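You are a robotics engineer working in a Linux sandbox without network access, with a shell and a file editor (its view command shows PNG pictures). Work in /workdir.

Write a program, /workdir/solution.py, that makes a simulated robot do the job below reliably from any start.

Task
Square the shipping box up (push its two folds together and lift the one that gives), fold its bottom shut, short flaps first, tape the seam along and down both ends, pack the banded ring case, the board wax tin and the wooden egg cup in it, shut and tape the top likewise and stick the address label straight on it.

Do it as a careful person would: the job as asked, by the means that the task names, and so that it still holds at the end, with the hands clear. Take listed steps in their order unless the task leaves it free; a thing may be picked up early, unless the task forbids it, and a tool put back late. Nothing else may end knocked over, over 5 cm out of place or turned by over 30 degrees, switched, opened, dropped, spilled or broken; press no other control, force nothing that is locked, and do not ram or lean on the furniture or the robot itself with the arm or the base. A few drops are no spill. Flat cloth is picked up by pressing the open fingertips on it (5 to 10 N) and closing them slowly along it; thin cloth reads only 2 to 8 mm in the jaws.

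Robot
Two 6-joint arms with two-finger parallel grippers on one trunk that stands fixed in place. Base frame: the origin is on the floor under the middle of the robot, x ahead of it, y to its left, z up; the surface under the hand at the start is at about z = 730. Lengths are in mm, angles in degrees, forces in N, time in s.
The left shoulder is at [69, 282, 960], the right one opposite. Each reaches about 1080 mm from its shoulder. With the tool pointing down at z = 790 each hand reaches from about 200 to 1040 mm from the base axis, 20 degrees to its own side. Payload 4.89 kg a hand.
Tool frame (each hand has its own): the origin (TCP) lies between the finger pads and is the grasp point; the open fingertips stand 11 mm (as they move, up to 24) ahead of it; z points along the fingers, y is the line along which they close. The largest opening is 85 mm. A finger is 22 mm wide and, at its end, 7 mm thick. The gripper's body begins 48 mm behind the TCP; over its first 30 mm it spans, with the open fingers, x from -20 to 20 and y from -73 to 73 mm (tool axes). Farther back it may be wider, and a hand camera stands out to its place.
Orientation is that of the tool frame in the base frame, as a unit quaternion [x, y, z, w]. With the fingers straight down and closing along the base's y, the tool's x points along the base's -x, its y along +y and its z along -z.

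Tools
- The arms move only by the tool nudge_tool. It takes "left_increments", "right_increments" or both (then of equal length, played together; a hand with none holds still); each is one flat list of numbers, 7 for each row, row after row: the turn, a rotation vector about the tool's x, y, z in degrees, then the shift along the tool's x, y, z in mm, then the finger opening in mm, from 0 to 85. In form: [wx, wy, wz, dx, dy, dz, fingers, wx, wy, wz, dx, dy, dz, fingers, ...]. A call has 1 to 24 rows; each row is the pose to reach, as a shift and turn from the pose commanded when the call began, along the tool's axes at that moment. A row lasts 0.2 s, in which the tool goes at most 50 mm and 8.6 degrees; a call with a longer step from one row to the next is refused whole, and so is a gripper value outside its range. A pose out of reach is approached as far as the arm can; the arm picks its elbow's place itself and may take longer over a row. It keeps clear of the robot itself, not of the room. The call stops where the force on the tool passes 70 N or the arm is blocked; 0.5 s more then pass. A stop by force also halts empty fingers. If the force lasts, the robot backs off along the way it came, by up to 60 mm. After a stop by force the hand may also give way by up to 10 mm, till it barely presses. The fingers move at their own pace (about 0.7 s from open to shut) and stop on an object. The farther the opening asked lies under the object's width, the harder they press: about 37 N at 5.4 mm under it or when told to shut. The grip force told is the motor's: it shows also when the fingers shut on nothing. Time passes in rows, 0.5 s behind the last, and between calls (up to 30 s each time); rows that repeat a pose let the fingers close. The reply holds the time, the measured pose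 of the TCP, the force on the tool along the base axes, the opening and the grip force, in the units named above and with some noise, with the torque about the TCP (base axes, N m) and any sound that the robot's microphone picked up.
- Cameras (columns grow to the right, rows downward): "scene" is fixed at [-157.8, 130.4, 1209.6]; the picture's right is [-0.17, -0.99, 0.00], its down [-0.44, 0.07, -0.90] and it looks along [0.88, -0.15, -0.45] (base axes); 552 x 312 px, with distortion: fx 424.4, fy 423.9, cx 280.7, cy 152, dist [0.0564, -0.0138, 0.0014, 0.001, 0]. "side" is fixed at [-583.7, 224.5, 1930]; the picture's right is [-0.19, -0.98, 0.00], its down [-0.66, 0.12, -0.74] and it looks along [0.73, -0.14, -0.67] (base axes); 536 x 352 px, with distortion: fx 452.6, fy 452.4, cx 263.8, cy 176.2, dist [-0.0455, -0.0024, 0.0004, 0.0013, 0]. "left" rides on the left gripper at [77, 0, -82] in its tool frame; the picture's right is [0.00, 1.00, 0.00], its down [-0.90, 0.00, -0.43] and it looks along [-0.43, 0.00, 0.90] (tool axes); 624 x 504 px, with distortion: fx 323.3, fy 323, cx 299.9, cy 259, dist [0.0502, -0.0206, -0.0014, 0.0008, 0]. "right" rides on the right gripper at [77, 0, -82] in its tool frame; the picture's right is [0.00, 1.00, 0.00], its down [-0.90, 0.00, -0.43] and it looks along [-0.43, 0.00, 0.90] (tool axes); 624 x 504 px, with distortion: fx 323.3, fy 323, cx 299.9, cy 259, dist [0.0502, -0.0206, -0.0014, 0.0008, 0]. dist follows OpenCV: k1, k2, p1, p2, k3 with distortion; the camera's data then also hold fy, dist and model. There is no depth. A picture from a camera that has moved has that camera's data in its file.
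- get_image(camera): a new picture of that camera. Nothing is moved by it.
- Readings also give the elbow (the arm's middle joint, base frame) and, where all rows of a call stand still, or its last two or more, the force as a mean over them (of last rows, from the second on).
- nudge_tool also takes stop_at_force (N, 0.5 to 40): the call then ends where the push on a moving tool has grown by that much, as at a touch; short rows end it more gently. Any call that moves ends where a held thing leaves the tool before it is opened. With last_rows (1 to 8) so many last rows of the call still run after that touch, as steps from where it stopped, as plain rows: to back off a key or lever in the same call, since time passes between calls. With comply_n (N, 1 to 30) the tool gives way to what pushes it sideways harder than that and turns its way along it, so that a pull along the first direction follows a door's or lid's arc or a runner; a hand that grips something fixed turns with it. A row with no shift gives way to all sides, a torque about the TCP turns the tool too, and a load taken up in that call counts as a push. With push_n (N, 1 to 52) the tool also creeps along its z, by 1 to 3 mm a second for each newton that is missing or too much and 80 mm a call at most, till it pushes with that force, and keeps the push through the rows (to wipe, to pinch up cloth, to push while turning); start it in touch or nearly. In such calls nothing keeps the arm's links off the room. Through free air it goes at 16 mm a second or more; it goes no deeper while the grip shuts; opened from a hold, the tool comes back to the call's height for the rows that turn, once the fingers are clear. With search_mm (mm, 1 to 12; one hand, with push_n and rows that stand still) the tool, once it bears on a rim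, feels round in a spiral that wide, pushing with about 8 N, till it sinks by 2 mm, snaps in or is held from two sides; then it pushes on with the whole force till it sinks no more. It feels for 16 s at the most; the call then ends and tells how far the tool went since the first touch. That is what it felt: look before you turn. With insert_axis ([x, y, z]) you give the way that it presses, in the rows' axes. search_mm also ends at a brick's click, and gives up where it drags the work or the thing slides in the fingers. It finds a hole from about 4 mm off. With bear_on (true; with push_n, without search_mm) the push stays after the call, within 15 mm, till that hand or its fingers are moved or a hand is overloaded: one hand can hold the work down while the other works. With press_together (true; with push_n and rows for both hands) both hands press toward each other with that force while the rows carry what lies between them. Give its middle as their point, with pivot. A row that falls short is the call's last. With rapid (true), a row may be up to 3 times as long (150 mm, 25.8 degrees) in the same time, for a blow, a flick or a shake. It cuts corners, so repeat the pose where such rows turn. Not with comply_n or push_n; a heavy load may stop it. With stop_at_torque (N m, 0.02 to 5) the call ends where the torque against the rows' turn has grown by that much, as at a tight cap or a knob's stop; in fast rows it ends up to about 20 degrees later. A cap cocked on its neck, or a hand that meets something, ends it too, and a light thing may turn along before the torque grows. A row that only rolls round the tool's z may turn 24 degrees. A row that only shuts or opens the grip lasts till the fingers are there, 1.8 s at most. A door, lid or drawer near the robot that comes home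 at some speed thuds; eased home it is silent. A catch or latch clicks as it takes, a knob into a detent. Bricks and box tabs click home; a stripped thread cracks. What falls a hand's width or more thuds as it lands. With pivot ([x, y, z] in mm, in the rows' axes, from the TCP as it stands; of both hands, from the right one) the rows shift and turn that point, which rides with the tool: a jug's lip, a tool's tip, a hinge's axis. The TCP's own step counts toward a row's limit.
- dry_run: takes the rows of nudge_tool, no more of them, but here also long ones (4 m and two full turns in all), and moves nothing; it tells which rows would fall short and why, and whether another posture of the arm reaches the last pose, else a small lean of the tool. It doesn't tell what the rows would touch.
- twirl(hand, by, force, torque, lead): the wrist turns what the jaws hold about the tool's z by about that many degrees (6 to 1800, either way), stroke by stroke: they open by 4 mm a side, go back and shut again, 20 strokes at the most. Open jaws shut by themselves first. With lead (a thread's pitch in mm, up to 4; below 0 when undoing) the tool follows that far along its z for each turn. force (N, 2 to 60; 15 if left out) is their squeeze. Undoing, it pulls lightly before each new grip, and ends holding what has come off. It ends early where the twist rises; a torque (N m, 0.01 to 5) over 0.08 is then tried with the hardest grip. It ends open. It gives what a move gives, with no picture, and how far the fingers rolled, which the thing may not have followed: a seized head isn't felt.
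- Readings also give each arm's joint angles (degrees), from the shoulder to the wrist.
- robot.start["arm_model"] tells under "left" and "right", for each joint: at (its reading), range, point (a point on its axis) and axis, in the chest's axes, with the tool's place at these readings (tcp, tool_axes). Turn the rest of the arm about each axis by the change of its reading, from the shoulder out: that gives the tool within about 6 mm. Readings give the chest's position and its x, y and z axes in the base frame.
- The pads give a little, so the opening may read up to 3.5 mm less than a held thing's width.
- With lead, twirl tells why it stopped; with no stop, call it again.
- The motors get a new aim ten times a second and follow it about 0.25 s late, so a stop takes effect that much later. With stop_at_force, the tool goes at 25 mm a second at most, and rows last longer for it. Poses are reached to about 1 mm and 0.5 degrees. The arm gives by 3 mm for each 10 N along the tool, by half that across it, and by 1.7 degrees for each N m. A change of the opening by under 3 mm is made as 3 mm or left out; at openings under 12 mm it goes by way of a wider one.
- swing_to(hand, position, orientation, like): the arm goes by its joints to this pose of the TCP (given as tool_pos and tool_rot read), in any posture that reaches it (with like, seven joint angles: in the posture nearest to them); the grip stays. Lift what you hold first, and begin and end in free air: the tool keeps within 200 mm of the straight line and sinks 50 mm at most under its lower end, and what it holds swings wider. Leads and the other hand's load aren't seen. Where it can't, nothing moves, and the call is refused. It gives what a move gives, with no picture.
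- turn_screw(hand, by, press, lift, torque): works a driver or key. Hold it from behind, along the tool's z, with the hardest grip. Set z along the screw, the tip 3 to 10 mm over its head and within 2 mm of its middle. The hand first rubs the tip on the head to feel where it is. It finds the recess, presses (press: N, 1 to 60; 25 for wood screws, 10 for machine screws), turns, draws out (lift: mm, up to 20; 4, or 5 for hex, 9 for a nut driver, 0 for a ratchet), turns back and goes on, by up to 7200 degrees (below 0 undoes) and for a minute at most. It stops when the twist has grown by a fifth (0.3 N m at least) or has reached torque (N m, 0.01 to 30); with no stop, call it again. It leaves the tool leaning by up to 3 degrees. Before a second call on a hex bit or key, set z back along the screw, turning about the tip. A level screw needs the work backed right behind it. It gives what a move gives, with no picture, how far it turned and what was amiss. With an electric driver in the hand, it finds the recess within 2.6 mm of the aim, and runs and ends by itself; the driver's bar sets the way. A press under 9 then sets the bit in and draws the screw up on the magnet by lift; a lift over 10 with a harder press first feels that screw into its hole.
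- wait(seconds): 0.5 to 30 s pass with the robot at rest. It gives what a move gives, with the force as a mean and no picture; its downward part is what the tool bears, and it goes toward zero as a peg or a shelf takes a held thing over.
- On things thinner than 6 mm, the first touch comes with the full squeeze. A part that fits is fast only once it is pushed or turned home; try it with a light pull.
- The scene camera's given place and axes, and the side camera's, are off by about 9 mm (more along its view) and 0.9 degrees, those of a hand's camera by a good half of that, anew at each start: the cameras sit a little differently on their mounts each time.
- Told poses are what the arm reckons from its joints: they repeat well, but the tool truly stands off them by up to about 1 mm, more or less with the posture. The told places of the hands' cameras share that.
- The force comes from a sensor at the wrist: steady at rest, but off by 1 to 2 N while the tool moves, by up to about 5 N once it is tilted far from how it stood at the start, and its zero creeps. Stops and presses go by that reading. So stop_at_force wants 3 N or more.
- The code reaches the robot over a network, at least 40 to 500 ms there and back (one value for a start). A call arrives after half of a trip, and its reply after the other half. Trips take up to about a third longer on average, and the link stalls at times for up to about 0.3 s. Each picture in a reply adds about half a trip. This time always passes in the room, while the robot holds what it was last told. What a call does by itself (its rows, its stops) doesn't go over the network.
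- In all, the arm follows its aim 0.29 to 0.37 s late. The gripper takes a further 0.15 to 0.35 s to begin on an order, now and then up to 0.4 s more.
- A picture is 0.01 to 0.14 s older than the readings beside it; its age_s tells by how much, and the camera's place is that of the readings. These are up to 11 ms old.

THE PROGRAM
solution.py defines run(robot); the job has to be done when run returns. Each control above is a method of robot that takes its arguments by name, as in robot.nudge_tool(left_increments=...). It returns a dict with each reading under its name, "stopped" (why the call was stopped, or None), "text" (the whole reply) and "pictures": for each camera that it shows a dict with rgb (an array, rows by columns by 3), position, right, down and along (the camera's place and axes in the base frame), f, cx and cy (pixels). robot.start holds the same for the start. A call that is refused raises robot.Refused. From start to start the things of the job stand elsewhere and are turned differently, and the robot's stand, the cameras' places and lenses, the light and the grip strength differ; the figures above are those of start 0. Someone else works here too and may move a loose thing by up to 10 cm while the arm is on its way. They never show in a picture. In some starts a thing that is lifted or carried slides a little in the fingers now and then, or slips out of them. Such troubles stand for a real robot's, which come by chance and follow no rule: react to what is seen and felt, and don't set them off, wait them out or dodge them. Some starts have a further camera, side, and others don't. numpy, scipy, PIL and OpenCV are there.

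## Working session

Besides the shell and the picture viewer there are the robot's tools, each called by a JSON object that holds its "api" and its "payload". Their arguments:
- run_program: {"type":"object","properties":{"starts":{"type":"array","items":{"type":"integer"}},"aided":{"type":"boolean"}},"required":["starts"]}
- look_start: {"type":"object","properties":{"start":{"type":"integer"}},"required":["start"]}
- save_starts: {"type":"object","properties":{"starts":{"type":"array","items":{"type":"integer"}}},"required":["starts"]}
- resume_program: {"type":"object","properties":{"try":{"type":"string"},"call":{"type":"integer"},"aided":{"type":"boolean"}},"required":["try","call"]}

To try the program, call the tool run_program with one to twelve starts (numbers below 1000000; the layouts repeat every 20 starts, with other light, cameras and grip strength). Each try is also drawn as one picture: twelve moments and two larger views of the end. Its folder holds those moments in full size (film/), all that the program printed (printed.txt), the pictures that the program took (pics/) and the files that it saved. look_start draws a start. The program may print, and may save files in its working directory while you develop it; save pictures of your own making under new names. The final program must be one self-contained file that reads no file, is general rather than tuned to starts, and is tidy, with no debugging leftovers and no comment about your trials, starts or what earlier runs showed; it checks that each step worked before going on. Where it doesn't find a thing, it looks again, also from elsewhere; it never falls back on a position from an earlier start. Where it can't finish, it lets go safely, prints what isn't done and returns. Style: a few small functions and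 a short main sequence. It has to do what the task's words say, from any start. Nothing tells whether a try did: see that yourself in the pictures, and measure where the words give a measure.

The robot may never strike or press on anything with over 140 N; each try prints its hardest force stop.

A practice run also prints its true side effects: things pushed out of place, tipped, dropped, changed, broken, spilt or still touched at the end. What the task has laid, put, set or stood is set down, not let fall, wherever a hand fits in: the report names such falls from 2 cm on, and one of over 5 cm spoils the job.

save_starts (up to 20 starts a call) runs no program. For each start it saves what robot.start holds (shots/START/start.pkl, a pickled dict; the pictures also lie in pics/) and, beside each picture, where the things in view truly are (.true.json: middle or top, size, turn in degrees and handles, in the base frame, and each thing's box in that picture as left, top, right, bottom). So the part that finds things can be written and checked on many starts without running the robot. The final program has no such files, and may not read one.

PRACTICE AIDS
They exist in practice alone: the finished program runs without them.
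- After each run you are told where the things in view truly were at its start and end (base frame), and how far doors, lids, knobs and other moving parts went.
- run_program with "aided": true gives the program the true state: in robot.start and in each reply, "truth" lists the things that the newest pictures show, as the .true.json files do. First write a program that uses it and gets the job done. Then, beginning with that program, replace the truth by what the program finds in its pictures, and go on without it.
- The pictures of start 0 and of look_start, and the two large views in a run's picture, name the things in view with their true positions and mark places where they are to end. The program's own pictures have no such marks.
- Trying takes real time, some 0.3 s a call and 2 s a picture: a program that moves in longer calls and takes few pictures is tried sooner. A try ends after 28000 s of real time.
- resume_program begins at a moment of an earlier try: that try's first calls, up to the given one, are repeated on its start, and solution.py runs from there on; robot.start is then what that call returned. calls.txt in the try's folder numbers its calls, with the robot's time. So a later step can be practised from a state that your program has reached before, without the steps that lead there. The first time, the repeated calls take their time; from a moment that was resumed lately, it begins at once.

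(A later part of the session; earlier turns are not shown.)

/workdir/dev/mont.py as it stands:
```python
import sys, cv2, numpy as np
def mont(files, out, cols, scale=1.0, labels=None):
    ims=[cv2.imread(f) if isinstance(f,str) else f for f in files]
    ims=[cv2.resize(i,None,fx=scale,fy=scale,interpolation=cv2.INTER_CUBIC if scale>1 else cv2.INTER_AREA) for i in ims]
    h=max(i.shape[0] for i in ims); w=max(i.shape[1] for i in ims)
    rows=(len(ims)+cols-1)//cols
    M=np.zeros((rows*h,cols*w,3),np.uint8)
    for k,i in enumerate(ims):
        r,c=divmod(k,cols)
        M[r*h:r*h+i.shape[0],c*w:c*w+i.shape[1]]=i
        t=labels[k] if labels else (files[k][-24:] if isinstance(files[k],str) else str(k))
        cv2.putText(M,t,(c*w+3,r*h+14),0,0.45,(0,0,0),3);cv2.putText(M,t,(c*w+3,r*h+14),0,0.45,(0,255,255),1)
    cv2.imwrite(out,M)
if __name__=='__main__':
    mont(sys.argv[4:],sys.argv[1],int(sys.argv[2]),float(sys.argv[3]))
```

View /workdir/tmp/a.png

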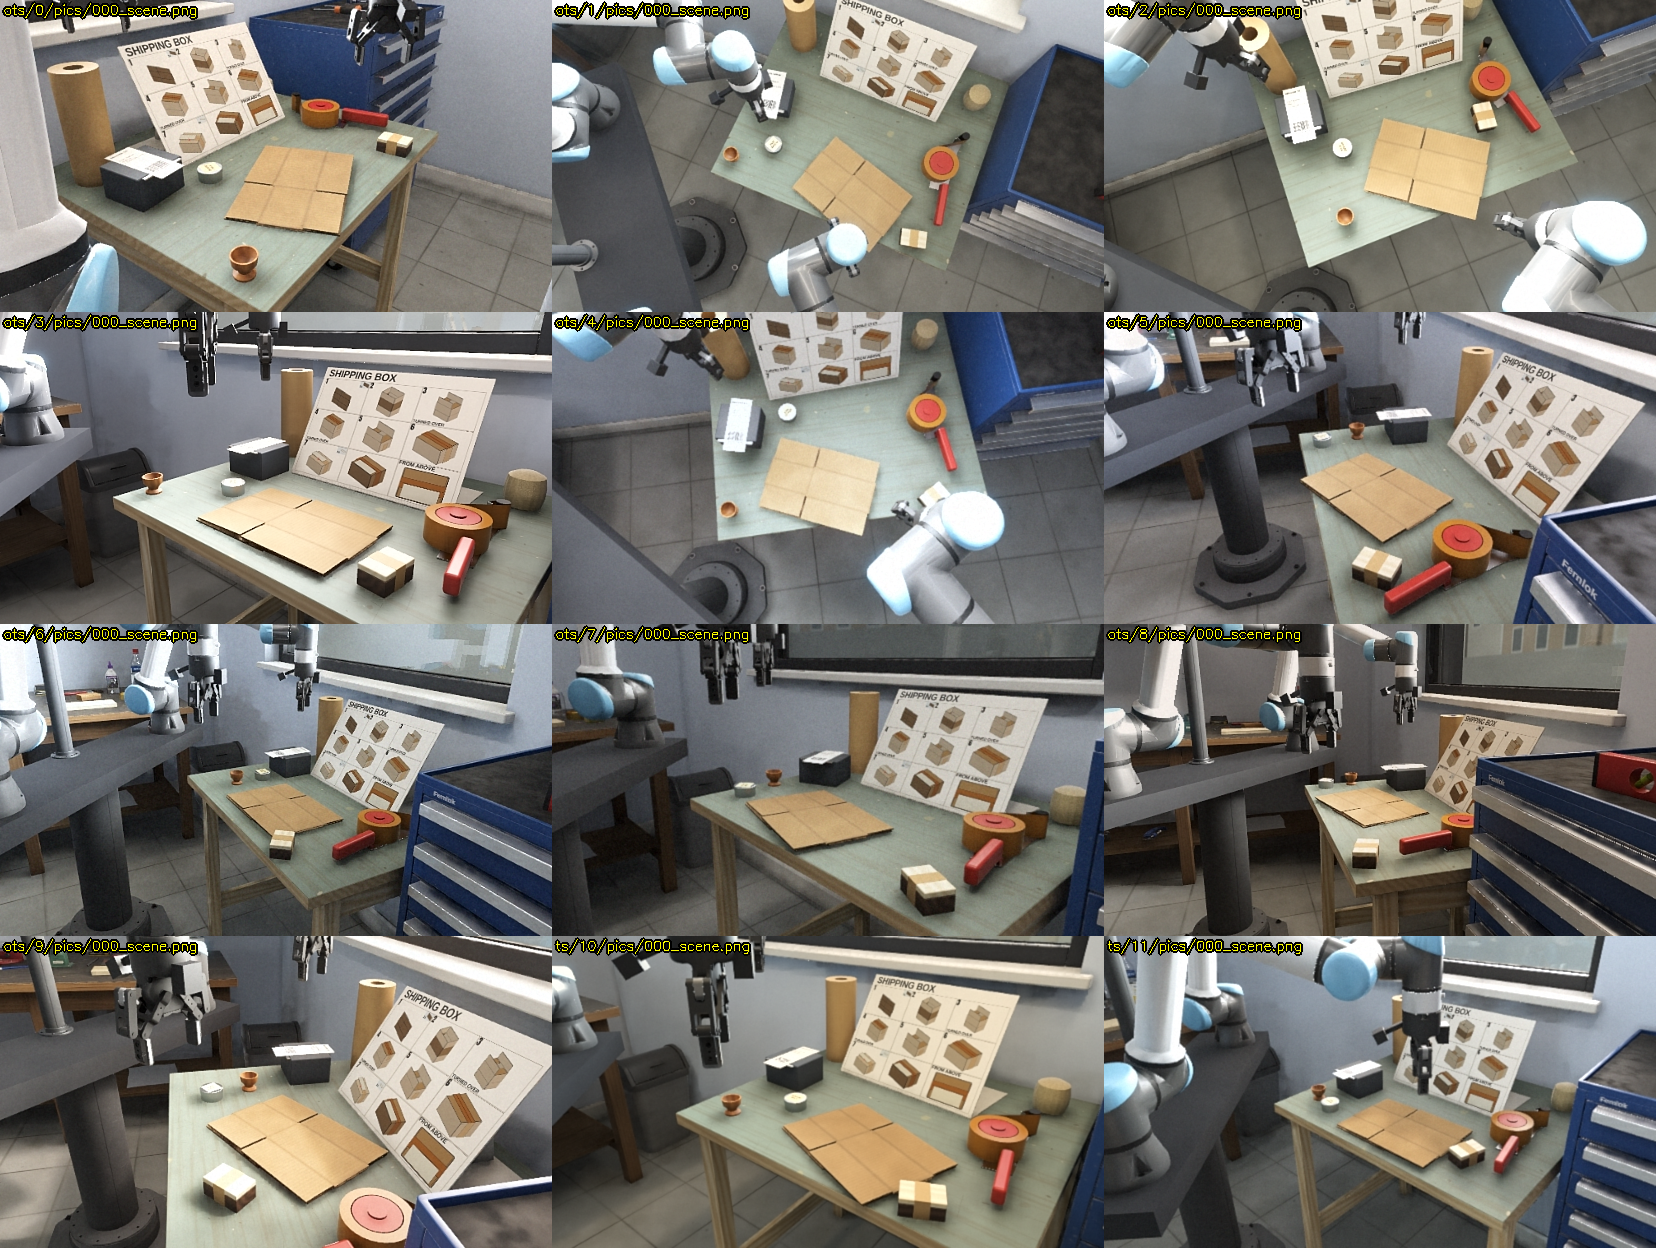

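View /workdir/tmp/b.png

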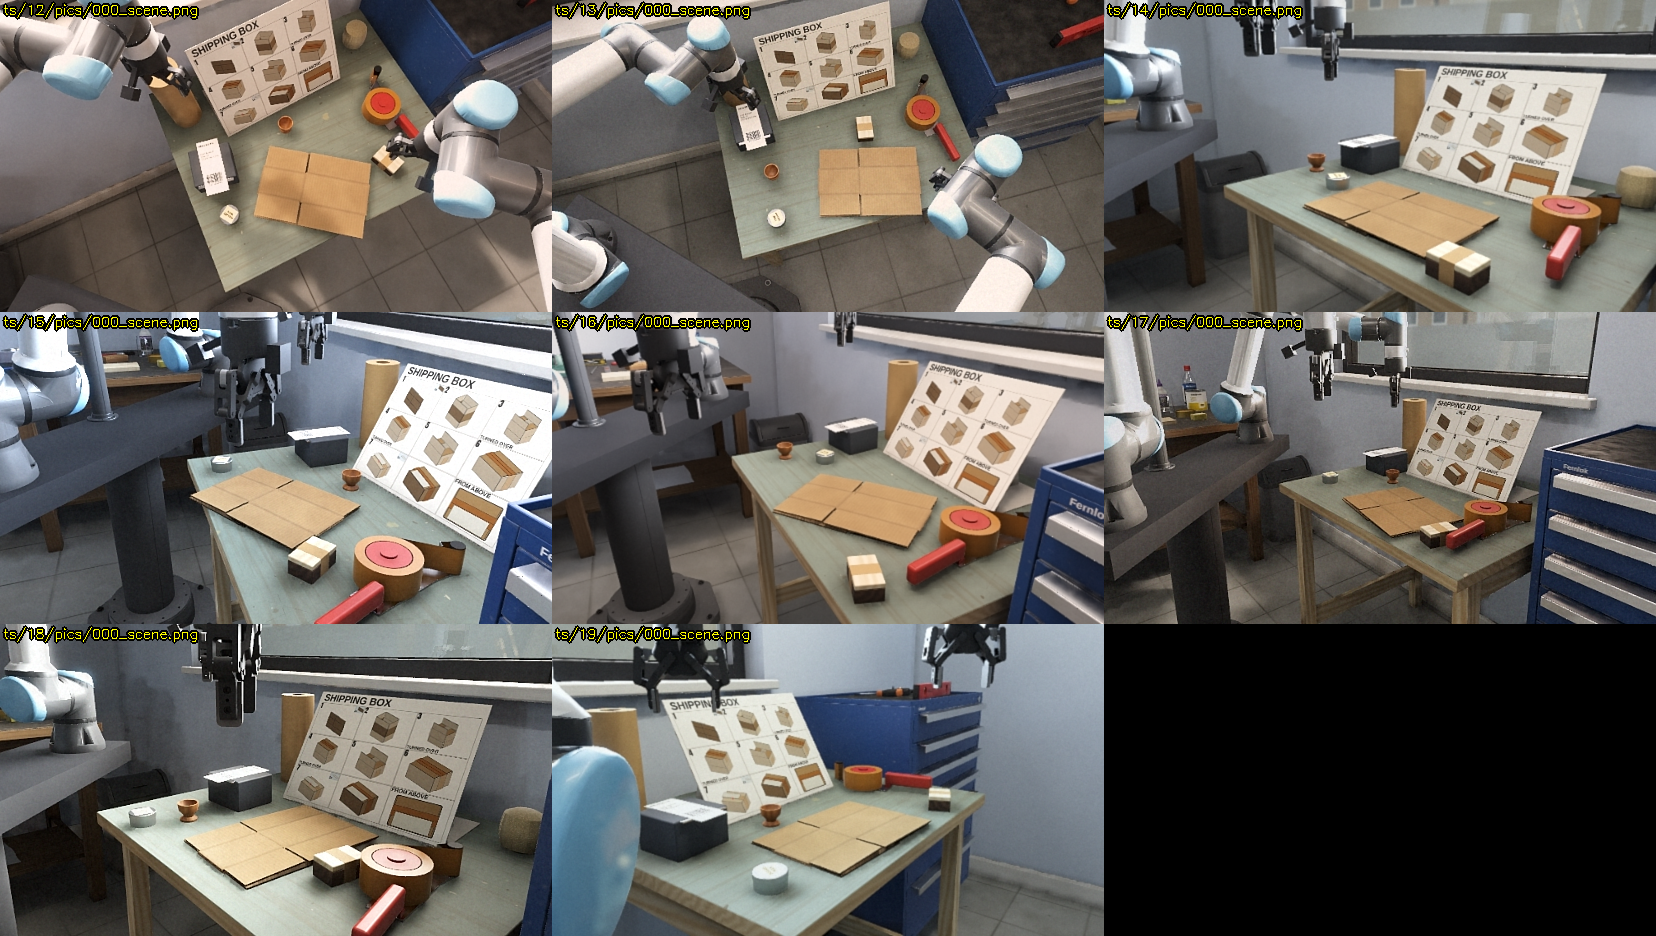

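```bash
cd /workdir && python3 - <<'E'
import json,glob
seen={}
for i in range(20):
    d={}
    for f in glob.glob(f'shots/{i}/pics/*.true.json'):
        for t in json.load(open(f))['things']: d[t['name']]=t
    for n,t in d.items():
        if n not in seen:
            seen[n]=1; print(i,t)
import numpy as np
for i in (3,6,14,8,18):
    d={}
    for f in glob.glob(f'shots/{i}/pics/*.true.json'):
        for t in json.load(open(f))['things']: d[t['name']]=t
    b=d['shipping box']; y=np.radians(b['yaw']); R=np.array([[np.cos(y),-np.sin(y),0],[np.sin(y),np.cos(y),0],[0,0,1]]); c=np.array(b['centre']); c[2]=730
    print('---',i,b['yaw'])
    for n,t in sorted(d.items()):
        if n.startswith('shipping box'):
            s=n
            for k in ('centre','top','pivot'):
                if k in t: s+=f' {k} {np.round((np.array(t[k])-c)@R,0)}'
            if 'handles' in t: s+=f' h {np.round((np.array(t["handles"])-c)@R,0)}'
            if 'axis' in t: s+=f' ax {np.round(np.array(t["axis"])@R,2)} now {t["now"]}'
            print(s)
E
python3 dev/mont.py tmp/a.png 4 0.7 $(for i in 1 2 3 8 11 12 15 18; do echo shots/$i/pics/000_right.png shots/$i/pics/000_left.png; done)
```

```text
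0 {'name': 'shipping box', 'centre': [556.0, -11.0, 732.0], 'size': [190.0, 91.0, 4.0], 'yaw': -23.0, 'tilt': 0, 'foot_top_z': [730.0, 733.0]}
0 {'name': 'banded ring case', 'centre': [746.0, -315.0, 748.0], 'size': [76.0, 50.0, 37.0], 'yaw': -132.0, 'tilt': 0, 'foot_top_z': [730.0, 767.0]}
0 {'name': 'shipping box inside', 'top': [541.0, -48.0, 798.0], 'size': [178.0, 118.0], 'yaw': -23.0}
0 {'name': 'board wax tin', 'centre': [677.0, 150.0, 744.0], 'size': [56.0, 56.0, 28.0], 'yaw': 23.0, 'tilt': 0, 'foot_top_z': [730.0, 758.0], 'box': [129, 149, 183, 199]}
0 {'name': 'wooden egg cup', 'centre': [360.0, 101.0, 750.0], 'size': [46.0, 45.0, 40.0], 'yaw': -85.0, 'tilt': 0, 'foot_top_z': [730.0, 770.0]}
0 {'name': 'address label', 'centre': [636.0, 279.0, 805.0], 'size': [62.0, 160.0, 0.0], 'yaw': -40.0, 'tilt': 0, 'foot_top_z': [804.0, 806.0], 'box': [168, 56, 332, 215]}
0 {'name': 'wrapping paper roll', 'centre': [725.0, 399.0, 855.0], 'size': [92.0, 92.0, 250.0], 'yaw': -45.0, 'tilt': 0, 'foot_top_z': [730.0, 980.0], 'box': [320, 170, 485, 369]}
0 {'name': 'shipping box back bottom flap', 'centre': [646.0, -134.0, 740.0], 'handles': [[665.0, -169.0, 740.0]], 'moves': 'turns', 'axis': [0.92, -0.38, 0.0], 'pivot': [659.0, -103.0, 740.0], 'now': 0.0, 'shut_open': [90.0, 0.0]}
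0 {'name': 'shipping box back wall', 'centre': [676.0, -61.0, 740.0], 'moves': 'turns', 'axis': [-0.38, -0.92, 0.0], 'pivot': [764.0, -98.0, 738.0], 'now': 178.0, 'shut_open': [90.0, 0.0], 'box': [-25, 89, 32, 251]}
0 {'name': 'label feeder', 'centre': [638.0, 282.0, 767.0], 'size': [120.0, 118.0, 75.0], 'yaw': -40.0, 'tilt': 0, 'foot_top_z': [730.0, 805.0], 'box': [180, 57, 336, 221]}
0 {'name': 'shipping box front bottom flap', 'centre': [526.0, -84.0, 732.0], 'handles': [[488.0, -95.0, 732.0]], 'moves': 'turns', 'axis': [-0.92, 0.38, 0.0], 'pivot': [539.0, -53.0, 732.0], 'now': 0.0, 'shut_open': [90.0, 0.0]}
0 {'name': 'shipping box left bottom flap', 'centre': [500.0, -69.0, 738.0], 'handles': [[509.0, -100.0, 739.0]], 'moves': 'turns', 'axis': [0.92, -0.38, 0.03], 'pivot': [513.0, -38.0, 738.0], 'now': 0.0, 'shut_open': [90.0, 0.0]}
0 {'name': 'shipping box left wall', 'centre': [529.0, 0.0, 738.0], 'moves': 'turns', 'axis': [-0.38, -0.92, 0.0], 'pivot': [589.0, -25.0, 738.0], 'now': 2.0, 'shut_open': [90.0, 0.0], 'box': [-25, -4, 32, 108]}
0 {'name': 'shipping box back top flap', 'centre': [707.0, 12.0, 740.0], 'handles': [[716.0, 35.0, 740.0]], 'moves': 'turns', 'axis': [-0.92, 0.38, 0.0], 'pivot': [694.0, -19.0, 740.0], 'now': 0.0, 'shut_open': [90.0, 0.0], 'box': [22, 113, 91, 265]}
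0 {'name': 'shipping box front top flap', 'centre': [587.0, 62.0, 732.0], 'handles': [[596.0, 84.0, 732.0]], 'moves': 'turns', 'axis': [0.92, -0.38, 0.0], 'pivot': [574.0, 31.0, 732.0], 'now': 0.0, 'shut_open': [90.0, 0.0], 'box': [33, 10, 111, 178]}
0 {'name': 'shipping box left top flap', 'centre': [557.0, 69.0, 738.0], 'handles': [[567.0, 92.0, 738.0]], 'moves': 'turns', 'axis': [-0.92, 0.38, -0.03], 'pivot': [545.0, 39.0, 738.0], 'now': 0.0, 'shut_open': [90.0, 0.0], 'box': [25, -4, 105, 130]}
2 {'name': 'shipping box right bottom flap', 'centre': [633.0, -319.0, 734.0], 'handles': [[605.0, -303.0, 733.0]], 'moves': 'turns', 'axis': [-0.16, 0.99, -0.03], 'pivot': [665.0, -314.0, 734.0], 'now': -0.0, 'shut_open': [90.0, 0.0]}
2 {'name': 'shipping box right wall', 'centre': [707.0, -307.0, 734.0], 'moves': 'turns', 'axis': [-0.99, -0.16, 0.0], 'pivot': [696.0, -243.0, 733.0], 'now': 2.0, 'shut_open': [90.0, 0.0]}
2 {'name': 'shipping box right top flap', 'centre': [780.0, -295.0, 734.0], 'handles': [[805.0, -291.0, 734.0]], 'moves': 'turns', 'axis': [0.16, -0.99, 0.03], 'pivot': [748.0, -300.0, 734.0], 'now': -0.0, 'shut_open': [90.0, 0.0]}
3 {'name': 'packing leaflet', 'centre': [982.0, 204.0, 863.0], 'size': [420.0, 193.0, 265.0], 'yaw': -45.0, 'tilt': 0, 'foot_top_z': [730.0, 995.0], 'box': [151, 249, 468, 520]}
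11 {'name': 'red tape gun', 'centre': [944.0, -281.0, 759.0], 'size': [307.0, 125.0, 58.0], 'yaw': 55.0, 'tilt': 0, 'foot_top_z': [730.0, 788.0], 'handles': [[904.0, -367.0, 759.0]], 'box': [-12, 365, 170, 462]}
--- 3 -45.0
shipping box centre [0. 0. 2.]
shipping box back bottom flap centre [130. -79.  10.] pivot [130. -47.  10.] h [[ 161. -104.   10.]] ax [ 1. -0.  0.] now 0.0
shipping box front bottom flap centre [ -0. -79.   2.] pivot [ -0. -47.   2.] h [[ -30. -104.    2.]] ax [-1.  0.  0.] now 0.0
shipping box front top flap centre [ 0. 78.  2.] pivot [ 0. 45.  2.] h [[  0. 103.   2.]] ax [ 1. -0.  0.] now 0.0
shipping box inside top [ -1. -40.  68.]
shipping box left bottom flap centre [-30. -76.   8.] pivot [-30. -42.   8.] h [[ -10. -100.    9.]] ax [ 1.   -0.    0.03] now 0.0
shipping box left top flap centre [-30.  74.   8.] pivot [-30.  41.   8.] h [[-30.  99.   8.]] ax [-1.    0.   -0.03] now 0.0
shipping box left wall centre [-30.  -1.   8.] pivot [35. -1.  8.] ax [-0. -1.  0.] now 2.0
shipping box right bottom flap centre [161. -76.   4.] pivot [160. -42.   4.] h [[ 139. -100.    3.]] ax [-1.    0.   -0.03] now -0.0
--- 6 -45.0
shipping box centre [0. 0. 2.]
shipping box back bottom flap centre [129. -78.  10.] pivot [130. -45.  10.] h [[ 161. -104.   10.]] ax [ 1. -0.  0.] now 0.0
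shipping box back wall centre [130.  -0.  10.] pivot [225.  -0.   8.] ax [-0. -1.  0.] now 178.0
shipping box front bottom flap centre [ -1. -78.   2.] pivot [ -0. -45.   2.] h [[ -31. -103.    2.]] ax [-1.  0.  0.] now 0.0
shipping box front top flap centre [ 0. 79.  2.] pivot [-1. 46.  2.] h [[  0. 103.   2.]] ax [ 1. -0.  0.] now 0.0
shipping box inside top [ -0. -40.  68.]
shipping box left bottom flap centre [-30. -74.   8.] pivot [-30. -42.   8.] h [[  -9. -100.    9.]] ax [ 1.   -0.    0.03] now 0.0
shipping box left top flap centre [-30.  76.   8.] pivot [-30.  42.   8.] h [[-30. 100.   8.]] ax [-1.    0.   -0.03] now 0.0
shipping box left wall centre [-30.   1.   8.] pivot [35.  1.  8.] ax [-0. -1.  0.] now 2.0
--- 14 -45.0
shipping box centre [0. 0. 2.]
shipping box back bottom flap centre [131. -78.  10.] pivot [130. -45.  10.] h [[ 161. -103.   10.]] ax [ 1. -0.  0.] now 0.0
shipping box back wall centre [130.  -0.  10.] pivot [225.  -0.   8.] ax [-0. -1.  0.] now 178.0
shipping box front bottom flap centre [  1. -78.   2.] pivot [ -0. -45.   2.] h [[ -30. -103.    2.]] ax [-1.  0.  0.] now 0.0
shipping box front top flap centre [ 0. 79.  2.] pivot [ 1. 46.  2.] h [[  1. 104.   2.]] ax [ 1. -0.  0.] now 0.0
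shipping box inside top [ -0. -40.  68.]
shipping box left bottom flap centre [-30. -75.   8.] pivot [-30. -41.   8.] h [[  -9. -100.    9.]] ax [ 1.   -0.    0.03] now 0.0
shipping box left top flap centre [-30.  75.   8.] pivot [-30.  42.   8.] h [[-30. 100.   8.]] ax [-1.    0.   -0.03] now 0.0
shipping box left wall centre [-30.   0.   8.] pivot [35. -0.  8.] ax [-0. -1.  0.] now 2.0
shipping box right bottom flap centre [161. -74.   4.] pivot [161. -42.   4.] h [[140. -99.   3.]] ax [-1.    0.   -0.03] now -0.0
--- 8 151.0
shipping box centre [0. 0. 2.]
shipping box back bottom flap centre [130. -79.  10.] pivot [130. -45.  10.] h [[ 160. -103.   10.]] ax [ 1.   -0.01  0.  ] now 0.0
shipping box back wall centre [130.   0.  10.] pivot [225.   0.   8.] ax [-0.01 -1.    0.  ] now 178.0
shipping box front bottom flap centre [  0. -79.   2.] pivot [  0. -46.   2.] h [[ -31. -103.    2.]] ax [-1.    0.01  0.  ] now 0.0
shipping box front top flap centre [ 1. 79.  2.] pivot [ 1. 46.  2.] h [[  0. 104.   2.]] ax [ 1.   -0.01  0.  ] now 0.0
shipping box inside top [ -0. -39.  68.]
shipping box left top flap centre [-29.  75.   8.] pivot [-30.  42.   8.] h [[-29. 100.   8.]] ax [-1.    0.01 -0.03] now 0.0
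shipping box right bottom flap centre [160. -75.   4.] pivot [160. -42.   4.] h [[ 140. -100.    3.]] ax [-1.    0.01 -0.03] now -0.0
shipping box right wall centre [160.  -0.   4.] pivot [95.  0.  3.] ax [-0.01 -1.    0.  ] now 2.0
--- 18 41.0
shipping box centre [0. 0. 2.]
shipping box back top flap centre [129.  80.  10.] pivot [129.  47.  10.] h [[129. 105.  10.]] ax [-1.   -0.01  0.  ] now 0.0
shipping box back wall centre [130.   1.  10.] pivot [225.   2.   8.] ax [ 0.01 -1.    0.  ] now 178.0
shipping box front bottom flap centre [  1. -79.   2.] pivot [  0. -45.   2.] h [[ -30. -104.    2.]] ax [-1.   -0.01  0.  ] now 0.0
shipping box front top flap centre [-1. 79.  2.] pivot [-0. 45.  2.] h [[ -0. 103.   2.]] ax [1.   0.01 0.  ] now 0.0
shipping box inside top [ -0. -40.  68.]
shipping box left bottom flap centre [-29. -75.   8.] pivot [-30. -42.   8.] h [[  -9. -100.    9.]] ax [1.   0.01 0.03] now 0.0
shipping box left top flap centre [-31.  74.   8.] pivot [-30.  42.   8.] h [[-30.  99.   8.]] ax [-1.   -0.01 -0.03] now 0.0
shipping box left wall centre [-30.  -1.   8.] pivot [35.  0.  8.] ax [ 0.01 -1.    0.  ] now 2.0
```

View /workdir/tmp/a.png

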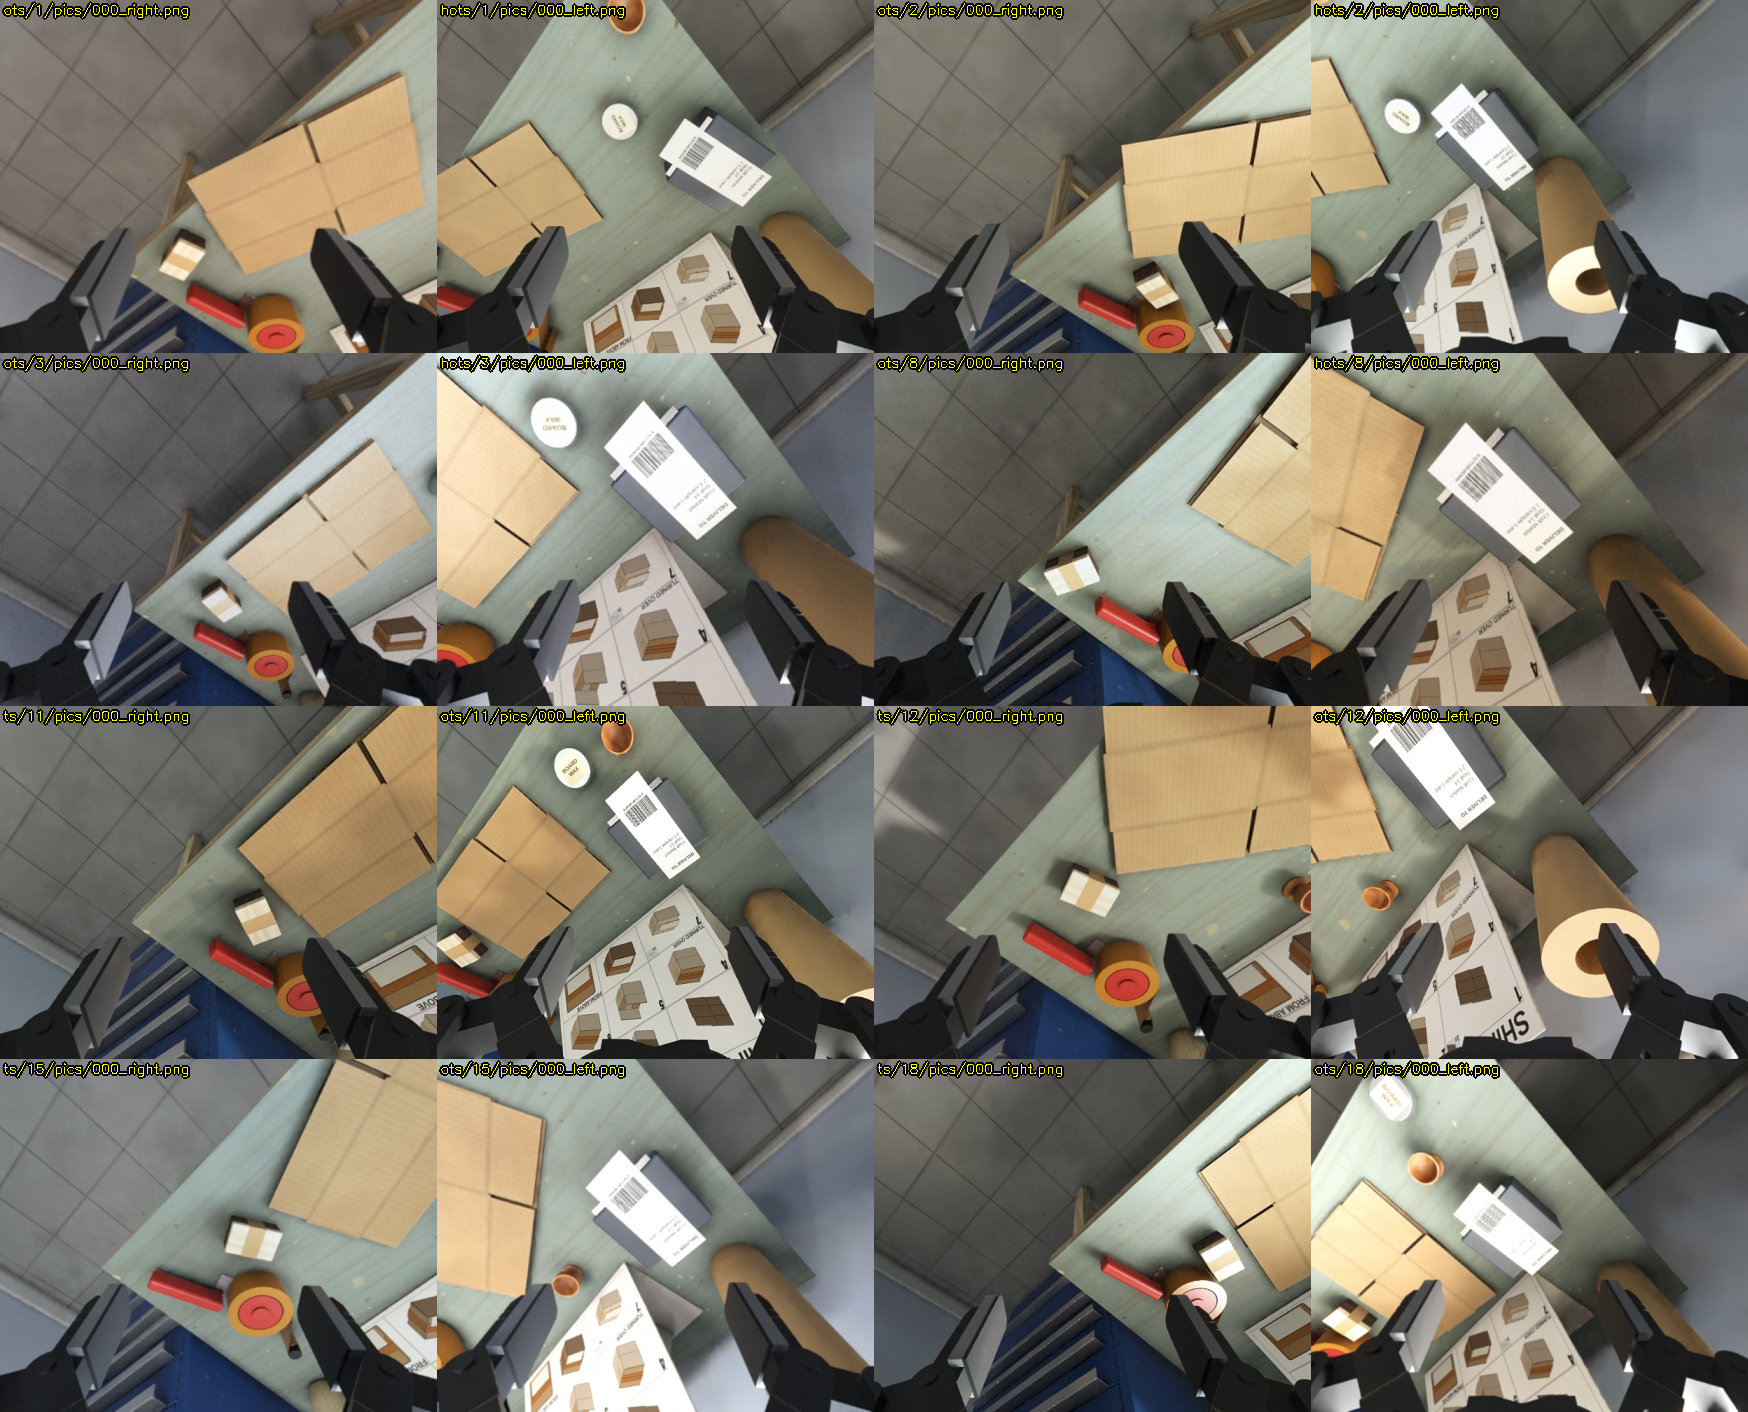

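```bash
cd /workdir && cat > dev/lib0.py <<'E'
import numpy as np, cv2, json, pickle
from scipy.spatial.transform import Rotation as Rot
np.set_printoptions(precision=1, suppress=True, linewidth=200)
def unit(v):
    v=np.asarray(v,float); return v/np.linalg.norm(v)
def pose(p,R):
    T=np.eye(4); T[:3,:3]=R; T[:3,3]=p; return T
def frame(z,x=None,y=None):
    z=unit(z)
    if x is not None:
        y=unit(np.cross(z,x)); x=np.cross(y,z)
    else:
        x=unit(np.cross(y,z)); y=np.cross(z,x)
    return np.column_stack([x,y,z])
def rz(a): return Rot.from_euler('z',a,degrees=True).as_matrix()
def between(A,B,s):
    r=Rot.from_matrix(A[:3,:3].T@B[:3,:3]).as_rotvec()
    return pose(A[:3,3]+s*(B[:3,3]-A[:3,3]),A[:3,:3]@Rot.from_rotvec(r*s).as_matrix())
def gap(A,B):
    return np.linalg.norm(A[:3,3]-B[:3,3]), np.degrees(Rot.from_matrix(A[:3,:3].T@B[:3,:3]).magnitude())
class Bot:
    def __init__(s,robot):
        s.r=robot; s.last=robot.start
        s.cmd={h:s.meas(h) for h in('left','right')}
        s.grip={h:min(85,s.last[h+'_gripper_width']) for h in('left','right')}
    def meas(s,h):
        return pose(s.last[h+'_tool_pos'],Rot.from_quat(s.last[h+'_tool_rot']).as_matrix())
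    def path(s,h,goals,v=45,w=8):
        out=[];A=s.cmd[h]
        for B in goals:
            d,a=gap(A,B); n=max(1,int(np.ceil(max(d/v,a/w))))
            out+=[between(A,B,(i+1)/n) for i in range(n)];A=B
        return out
    def rows(s,h,P,g):
        inv=np.linalg.inv(s.cmd[h]);o=[]
        for T in P:
            D=inv@T
            o+=list(Rot.from_matrix(D[:3,:3]).as_rotvec(degrees=True))+list(D[:3,3])+[g]
        return [float(x) for x in o]
    def play(s,paths,**kw):
        n=max(len(p) for p in paths.values())
        paths={h:p+[p[-1]]*(n-len(p)) for h,p in paths.items()}
        for i in range(0,n,24):
            a={h+'_increments':s.rows(h,p[i:i+24],s.grip[h]) for h,p in paths.items()}
            s.last=s.r.nudge_tool(**a,**kw)
            for h,p in paths.items():
                s.cmd[h]=p[i:i+24][-1]
                if s.last['stopped'] or gap(s.cmd[h],s.meas(h))[0]>15:
                    print('stopped',h,s.last['stopped'],gap(s.cmd[h],s.meas(h))); s.cmd[h]=s.meas(h)
            if s.last['stopped']: break
        return s.last
    def go(s,h,*goals,v=45,w=8,grip=None,**kw):
        if grip is not None: s.grip[h]=grip
        return s.play({h:s.path(h,goals,v,w)},**kw)
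CAM=pose([77,0,-82],np.array([[0,1,0],[-.9027,0,-.4302],[-.4302,0,.9027]]).T)
def viewpose(eye,target,down):
    z=unit(np.array(target,float)-eye); x=unit(np.cross(down,z)); y=np.cross(z,x)
    return pose(eye,np.column_stack([x,y,z]))@np.linalg.inv(CAM)
def truth(rep):
    return {t['name']:t for t in (rep['truth']['things'] if isinstance(rep['truth'],dict) else rep['truth'])}
E
cat > dev/e1.py <<'E'
import time
def run(robot):
    b=Bot(robot)
    print(type(robot.start['truth']))
    print([a for a in dir(robot) if not a.startswith('_')])
    t0=time.time()
    # leaflet
    c=np.array([917,180,863.]); n=rz(-40)@np.array([0,-1.,0])
    r=b.go('right',b.cmd['right']@pose([0,0,-100],np.eye(3)))
    print(time.time()-t0, r.keys(), list(r.get('pictures',{}).keys())); print(r['text'])
    g=np.array([925,-213,759.])
    for k,(e,t) in enumerate([((850,-213,1050),g),((850,-300,980),g+[-20,-40,0]),((930,-160,960),g+[60,70,0])]):
        b.go('right',viewpose(np.array(e,float),t,[1,0,-0.01]))
        r=robot.get_image(camera='right'); print(time.time()-t0)
    print(r['text'], r.keys())
    b.go('right',pose([620,-300,1100],frame([0,0,-1],x=[-1,0,0])))
    up=unit(np.array([0,0,1.])-n*0.6)
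    for k,(e,t) in enumerate([(c+n*300+[0,0,170],c),(c+n*200+[0,0,130]+rz(-40)@[-100,0,0],c+rz(-40)@[-100,0,0]),(c+n*200+[0,0,130]+rz(-40)@[100,0,0],c+rz(-40)@[100,0,0])]):
        R=frame(unit(t-e),x=[0,0,1])
        z=unit(t-e)
        b.go('left',viewpose(np.array(e,float),t,[0,0,-1]) if 0 else viewpose(np.array(e,float),t,[0,0,1]))
        r=robot.get_image(camera='left'); print(time.time()-t0)
E
cat dev/lib0.py dev/e1.py > solution.py
```

```text
(no output)
```

{"api": "run_program", "payload": {"starts": [12], "aided": true}}

```text
start 12: the program ran to its end; ended at 15 s after 14 calls; force stops 0; side effects: none; picture: runs/002_start12/film.png
truly, at the start (base frame, mm): shipping box middle [613.0, 3.0, 732.0], turned -82.0 degrees; banded ring case middle [777.0, -242.0, 748.0], turned 65.0 degrees; shipping box inside top [574.0, -2.0, 798.0], turned -82.0 degrees; board wax tin middle [469.0, 143.0, 744.0], turned 78.0 degrees; wooden egg cup middle [785.0, 84.0, 750.0], turned 27.0 degrees; address label middle [575.0, 231.0, 805.0], turned -55.0 degrees; wrapping paper roll middle [725.0, 399.0, 855.0], turned -45.0 degrees; shipping box right top flap middle [710.0, -145.0, 734.0], turned to -0.0 degrees (shut 90.0, open 0.0); shipping box right wall middle [636.0, -155.0, 734.0], turned to 2.0 degrees (shut 90.0, open 0.0); shipping box back top flap middle [709.0, -114.0, 740.0], turned to 0.0 degrees (shut 90.0, open 0.0); shipping box back wall middle [631.0, -125.0, 740.0], turned to 178.0 degrees (shut 90.0, open 0.0); shipping box right bottom flap middle [561.0, -166.0, 734.0], turned to -0.0 degrees (shut 90.0, open 0.0); label feeder middle [578.0, 233.0, 767.0], turned -55.0 degrees; shipping box back bottom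 flap middle [553.0, -136.0, 740.0], turned to 0.0 degrees (shut 90.0, open 0.0); red tape gun middle [925.0, -213.0, 759.0], turned 51.0 degrees; packing leaflet middle [917.0, 180.0, 863.0], turned -40.0 degrees
truly, at the end (base frame, mm): banded ring case middle [777.0, -242.0, 748.0], turned 65.0 degrees; shipping box inside top [574.0, -2.0, 798.0], turned -82.0 degrees; board wax tin middle [469.0, 143.0, 744.0], turned 78.0 degrees; wooden egg cup middle [785.0, 84.0, 750.0], turned 27.0 degrees; address label middle [575.0, 231.0, 805.0], turned -55.0 degrees; packing leaflet middle [917.0, 180.0, 863.0], turned -40.0 degrees; red tape gun middle [925.0, -213.0, 759.0], turned 51.0 degrees; twine spool middle [1167.0, -29.0, 770.0], turned -45.0 degrees; shipping box left top flap middle [683.0, 44.0, 738.0], turned to 0.0 degrees (shut 90.0, open 0.0); shipping box front top flap middle [691.0, 14.0, 732.0], turned to 0.0 degrees (shut 90.0, open 0.0); shipping box back top flap middle [709.0, -114.0, 740.0], turned to 0.0 degrees (shut 90.0, open 0.0); shipping box left wall middle [609.0, 33.0, 738.0], turned to 2.0 degrees (shut 90.0, open 0.0); shipping box right wall middle [636.0, -155.0, 734.0], turned to 2.0 degrees (shut 90.0, open 0.0); shipping box right bottom flap middle [561.0, -166.0, 734.0], turned to -0.0 degrees (shut 90.0, open 0.0); shipping box back wall middle [631.0, -125.0, 740.0], turned to 178.0 degrees (shut 90.0, open 0.0); shipping box back bottom flap middle [553.0, -136.0, 740.0], turned to 0.0 degrees (shut 90.0, open 0.0)
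truly, parts that move: shipping box right top flap turns from 90 (shut) to 0 (open) degrees: -0 at the start, -0 to -0 on the way, -0 at the end; shipping box right wall turns from 90 (shut) to 0 (open) degrees: 2 at the start, 2 to 2 on the way, 2 at the end; shipping box back top flap turns from 90 (shut) to 0 (open) degrees: 0 at the start, 0 to 0 on the way, 0 at the end; shipping box back wall turns from 90 (shut) to 0 (open) degrees: 178 at the start, 178 to 178 on the way, 178 at the end; shipping box right bottom flap turns from 90 (shut) to 0 (open) degrees: -0 at the start, -0 to -0 on the way, -0 at the end; shipping box back bottom flap turns from 90 (shut) to 0 (open) degrees: 0 at the start, 0 to 0 on the way, 0 at the end; shipping box front top flap turns from 90 (shut) to 0 (open) degrees: 0 at the start, 0 to 0 on the way, 0 at the end; shipping box left top flap turns from 90 (shut) to 0 (open) degrees: 0 at the start, 0 to 0 on the way, 0 at the end
<class 'list'>
['Refused', 'start']
0.6637792587280273 dict_keys(['stopped', 'text', 't', 'left_tool_pos', 'left_tool_rot', 'left_wrist_force', 'left_ft_torque', 'left_gripper_width', 'left_finger_force', 'left_joint angles', 'left_elbow', 'right_tool_pos', 'right_tool_rot', 'right_wrist_force', 'right_ft_torque', 'right_gripper_width', 'right_finger_force', 'right_joint angles', 'right_elbow', "right joints allow a turn about the tool's z of", 'chest position', 'chest axes', 'truth', 'pictures']) []
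t: 1.4
left_tool_pos: [672.5, 336.8, 1032.1]
left_tool_rot: [0.0, 1.0, 0.0, 0.0]
left_wrist_force: [-0.5, 0.0, 0.2]
left_ft_torque: [0.01, -0.09, -0.01]
left_gripper_width: 85.2
left_finger_force: 0.0
left_joint angles: [-4.8, 16.8, 0.0, 86.9, 103.7, 90.0, -4.8]
left_elbow: [183.1, 422.9, 1366.9]
right_tool_pos: [701.9, -253.4, 1079.4]
right_tool_rot: [0.0, 1.0, 0.0, 0.001]
right_wrist_force: [-0.7, 0.2, -0.3]
right_ft_torque: [-0.03, -0.11, -0.01]
right_gripper_width: 85.2
right_finger_force: 0.1
right_joint angles: [2.9, 21.9, 0.0, 72.9, 94.9, 90.0, 2.9]
right_elbow: [218.0, -405.0, 1353.9]
right joints allow a turn about the tool's z of: [170.0, -170.0]
chest position: [-0.1, -0.0, 960.1]
chest axes: [[1.0, 0.0, 0.0], [0.0, 1.0, 0.0], [0.0, 0.0, 1.0]]
stopped right None (np.float64(36.04587938822164), np.float64(1.8604700093321003))
2.2090954780578613
3.5529849529266357
stopped right None (np.float64(144.90356997924448), np.float64(7.136302160232026))
4.768091201782227
taken dict_keys(['stopped', 'text', 'taken', 'truth', 'pictures'])
7.888818025588989
9.24519944190979
stopped left None (np.float64(19.98682117157246), np.float64(0.17693469944014864))
10.751055479049683
```

```bash
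cd /workdir && ls -R runs/002_start12 | head -60; cat runs/002_start12/calls.txt | cut -c1-200; python3 dev/mont.py tmp/a.png 3 1 $(ls runs/002_start12/pics/*.png | grep -v 000_)
```

```text
runs/002_start12:
calls.txt
film
film.png
pics
printed.txt
solution.py

runs/002_start12/film:
00_0s.png
01_0s.png
02_6s.png
03_6s.png
04_6s.png
05_6s.png
06_11s.png
07_11s.png
08_11s.png
09_11s.png
10_15s.png
11_15s.png

runs/002_start12/pics:
000_left.json
000_left.png
000_right.json
000_right.png
000_scene.json
000_scene.png
000_side.json
000_side.png
003_right.json
003_right.png
005_right.json
005_right.png
008_right.json
008_right.png
012_left.json
012_left.png
014_left.json
014_left.png
016_left.json
016_left.png
1 1.4 s nudge_tool
2 3.4 s nudge_tool
3 3.5 s get_image
4 4.9 s nudge_tool
5 5.0 s get_image
6 6.0 s nudge_tool
7 6.1 s get_image
8 8.9 s nudge_tool
9 11.2 s nudge_tool
10 11.3 s get_image
11 13.0 s nudge_tool
12 13.1 s get_image
13 15.2 s nudge_tool
14 15.2 s get_image
```

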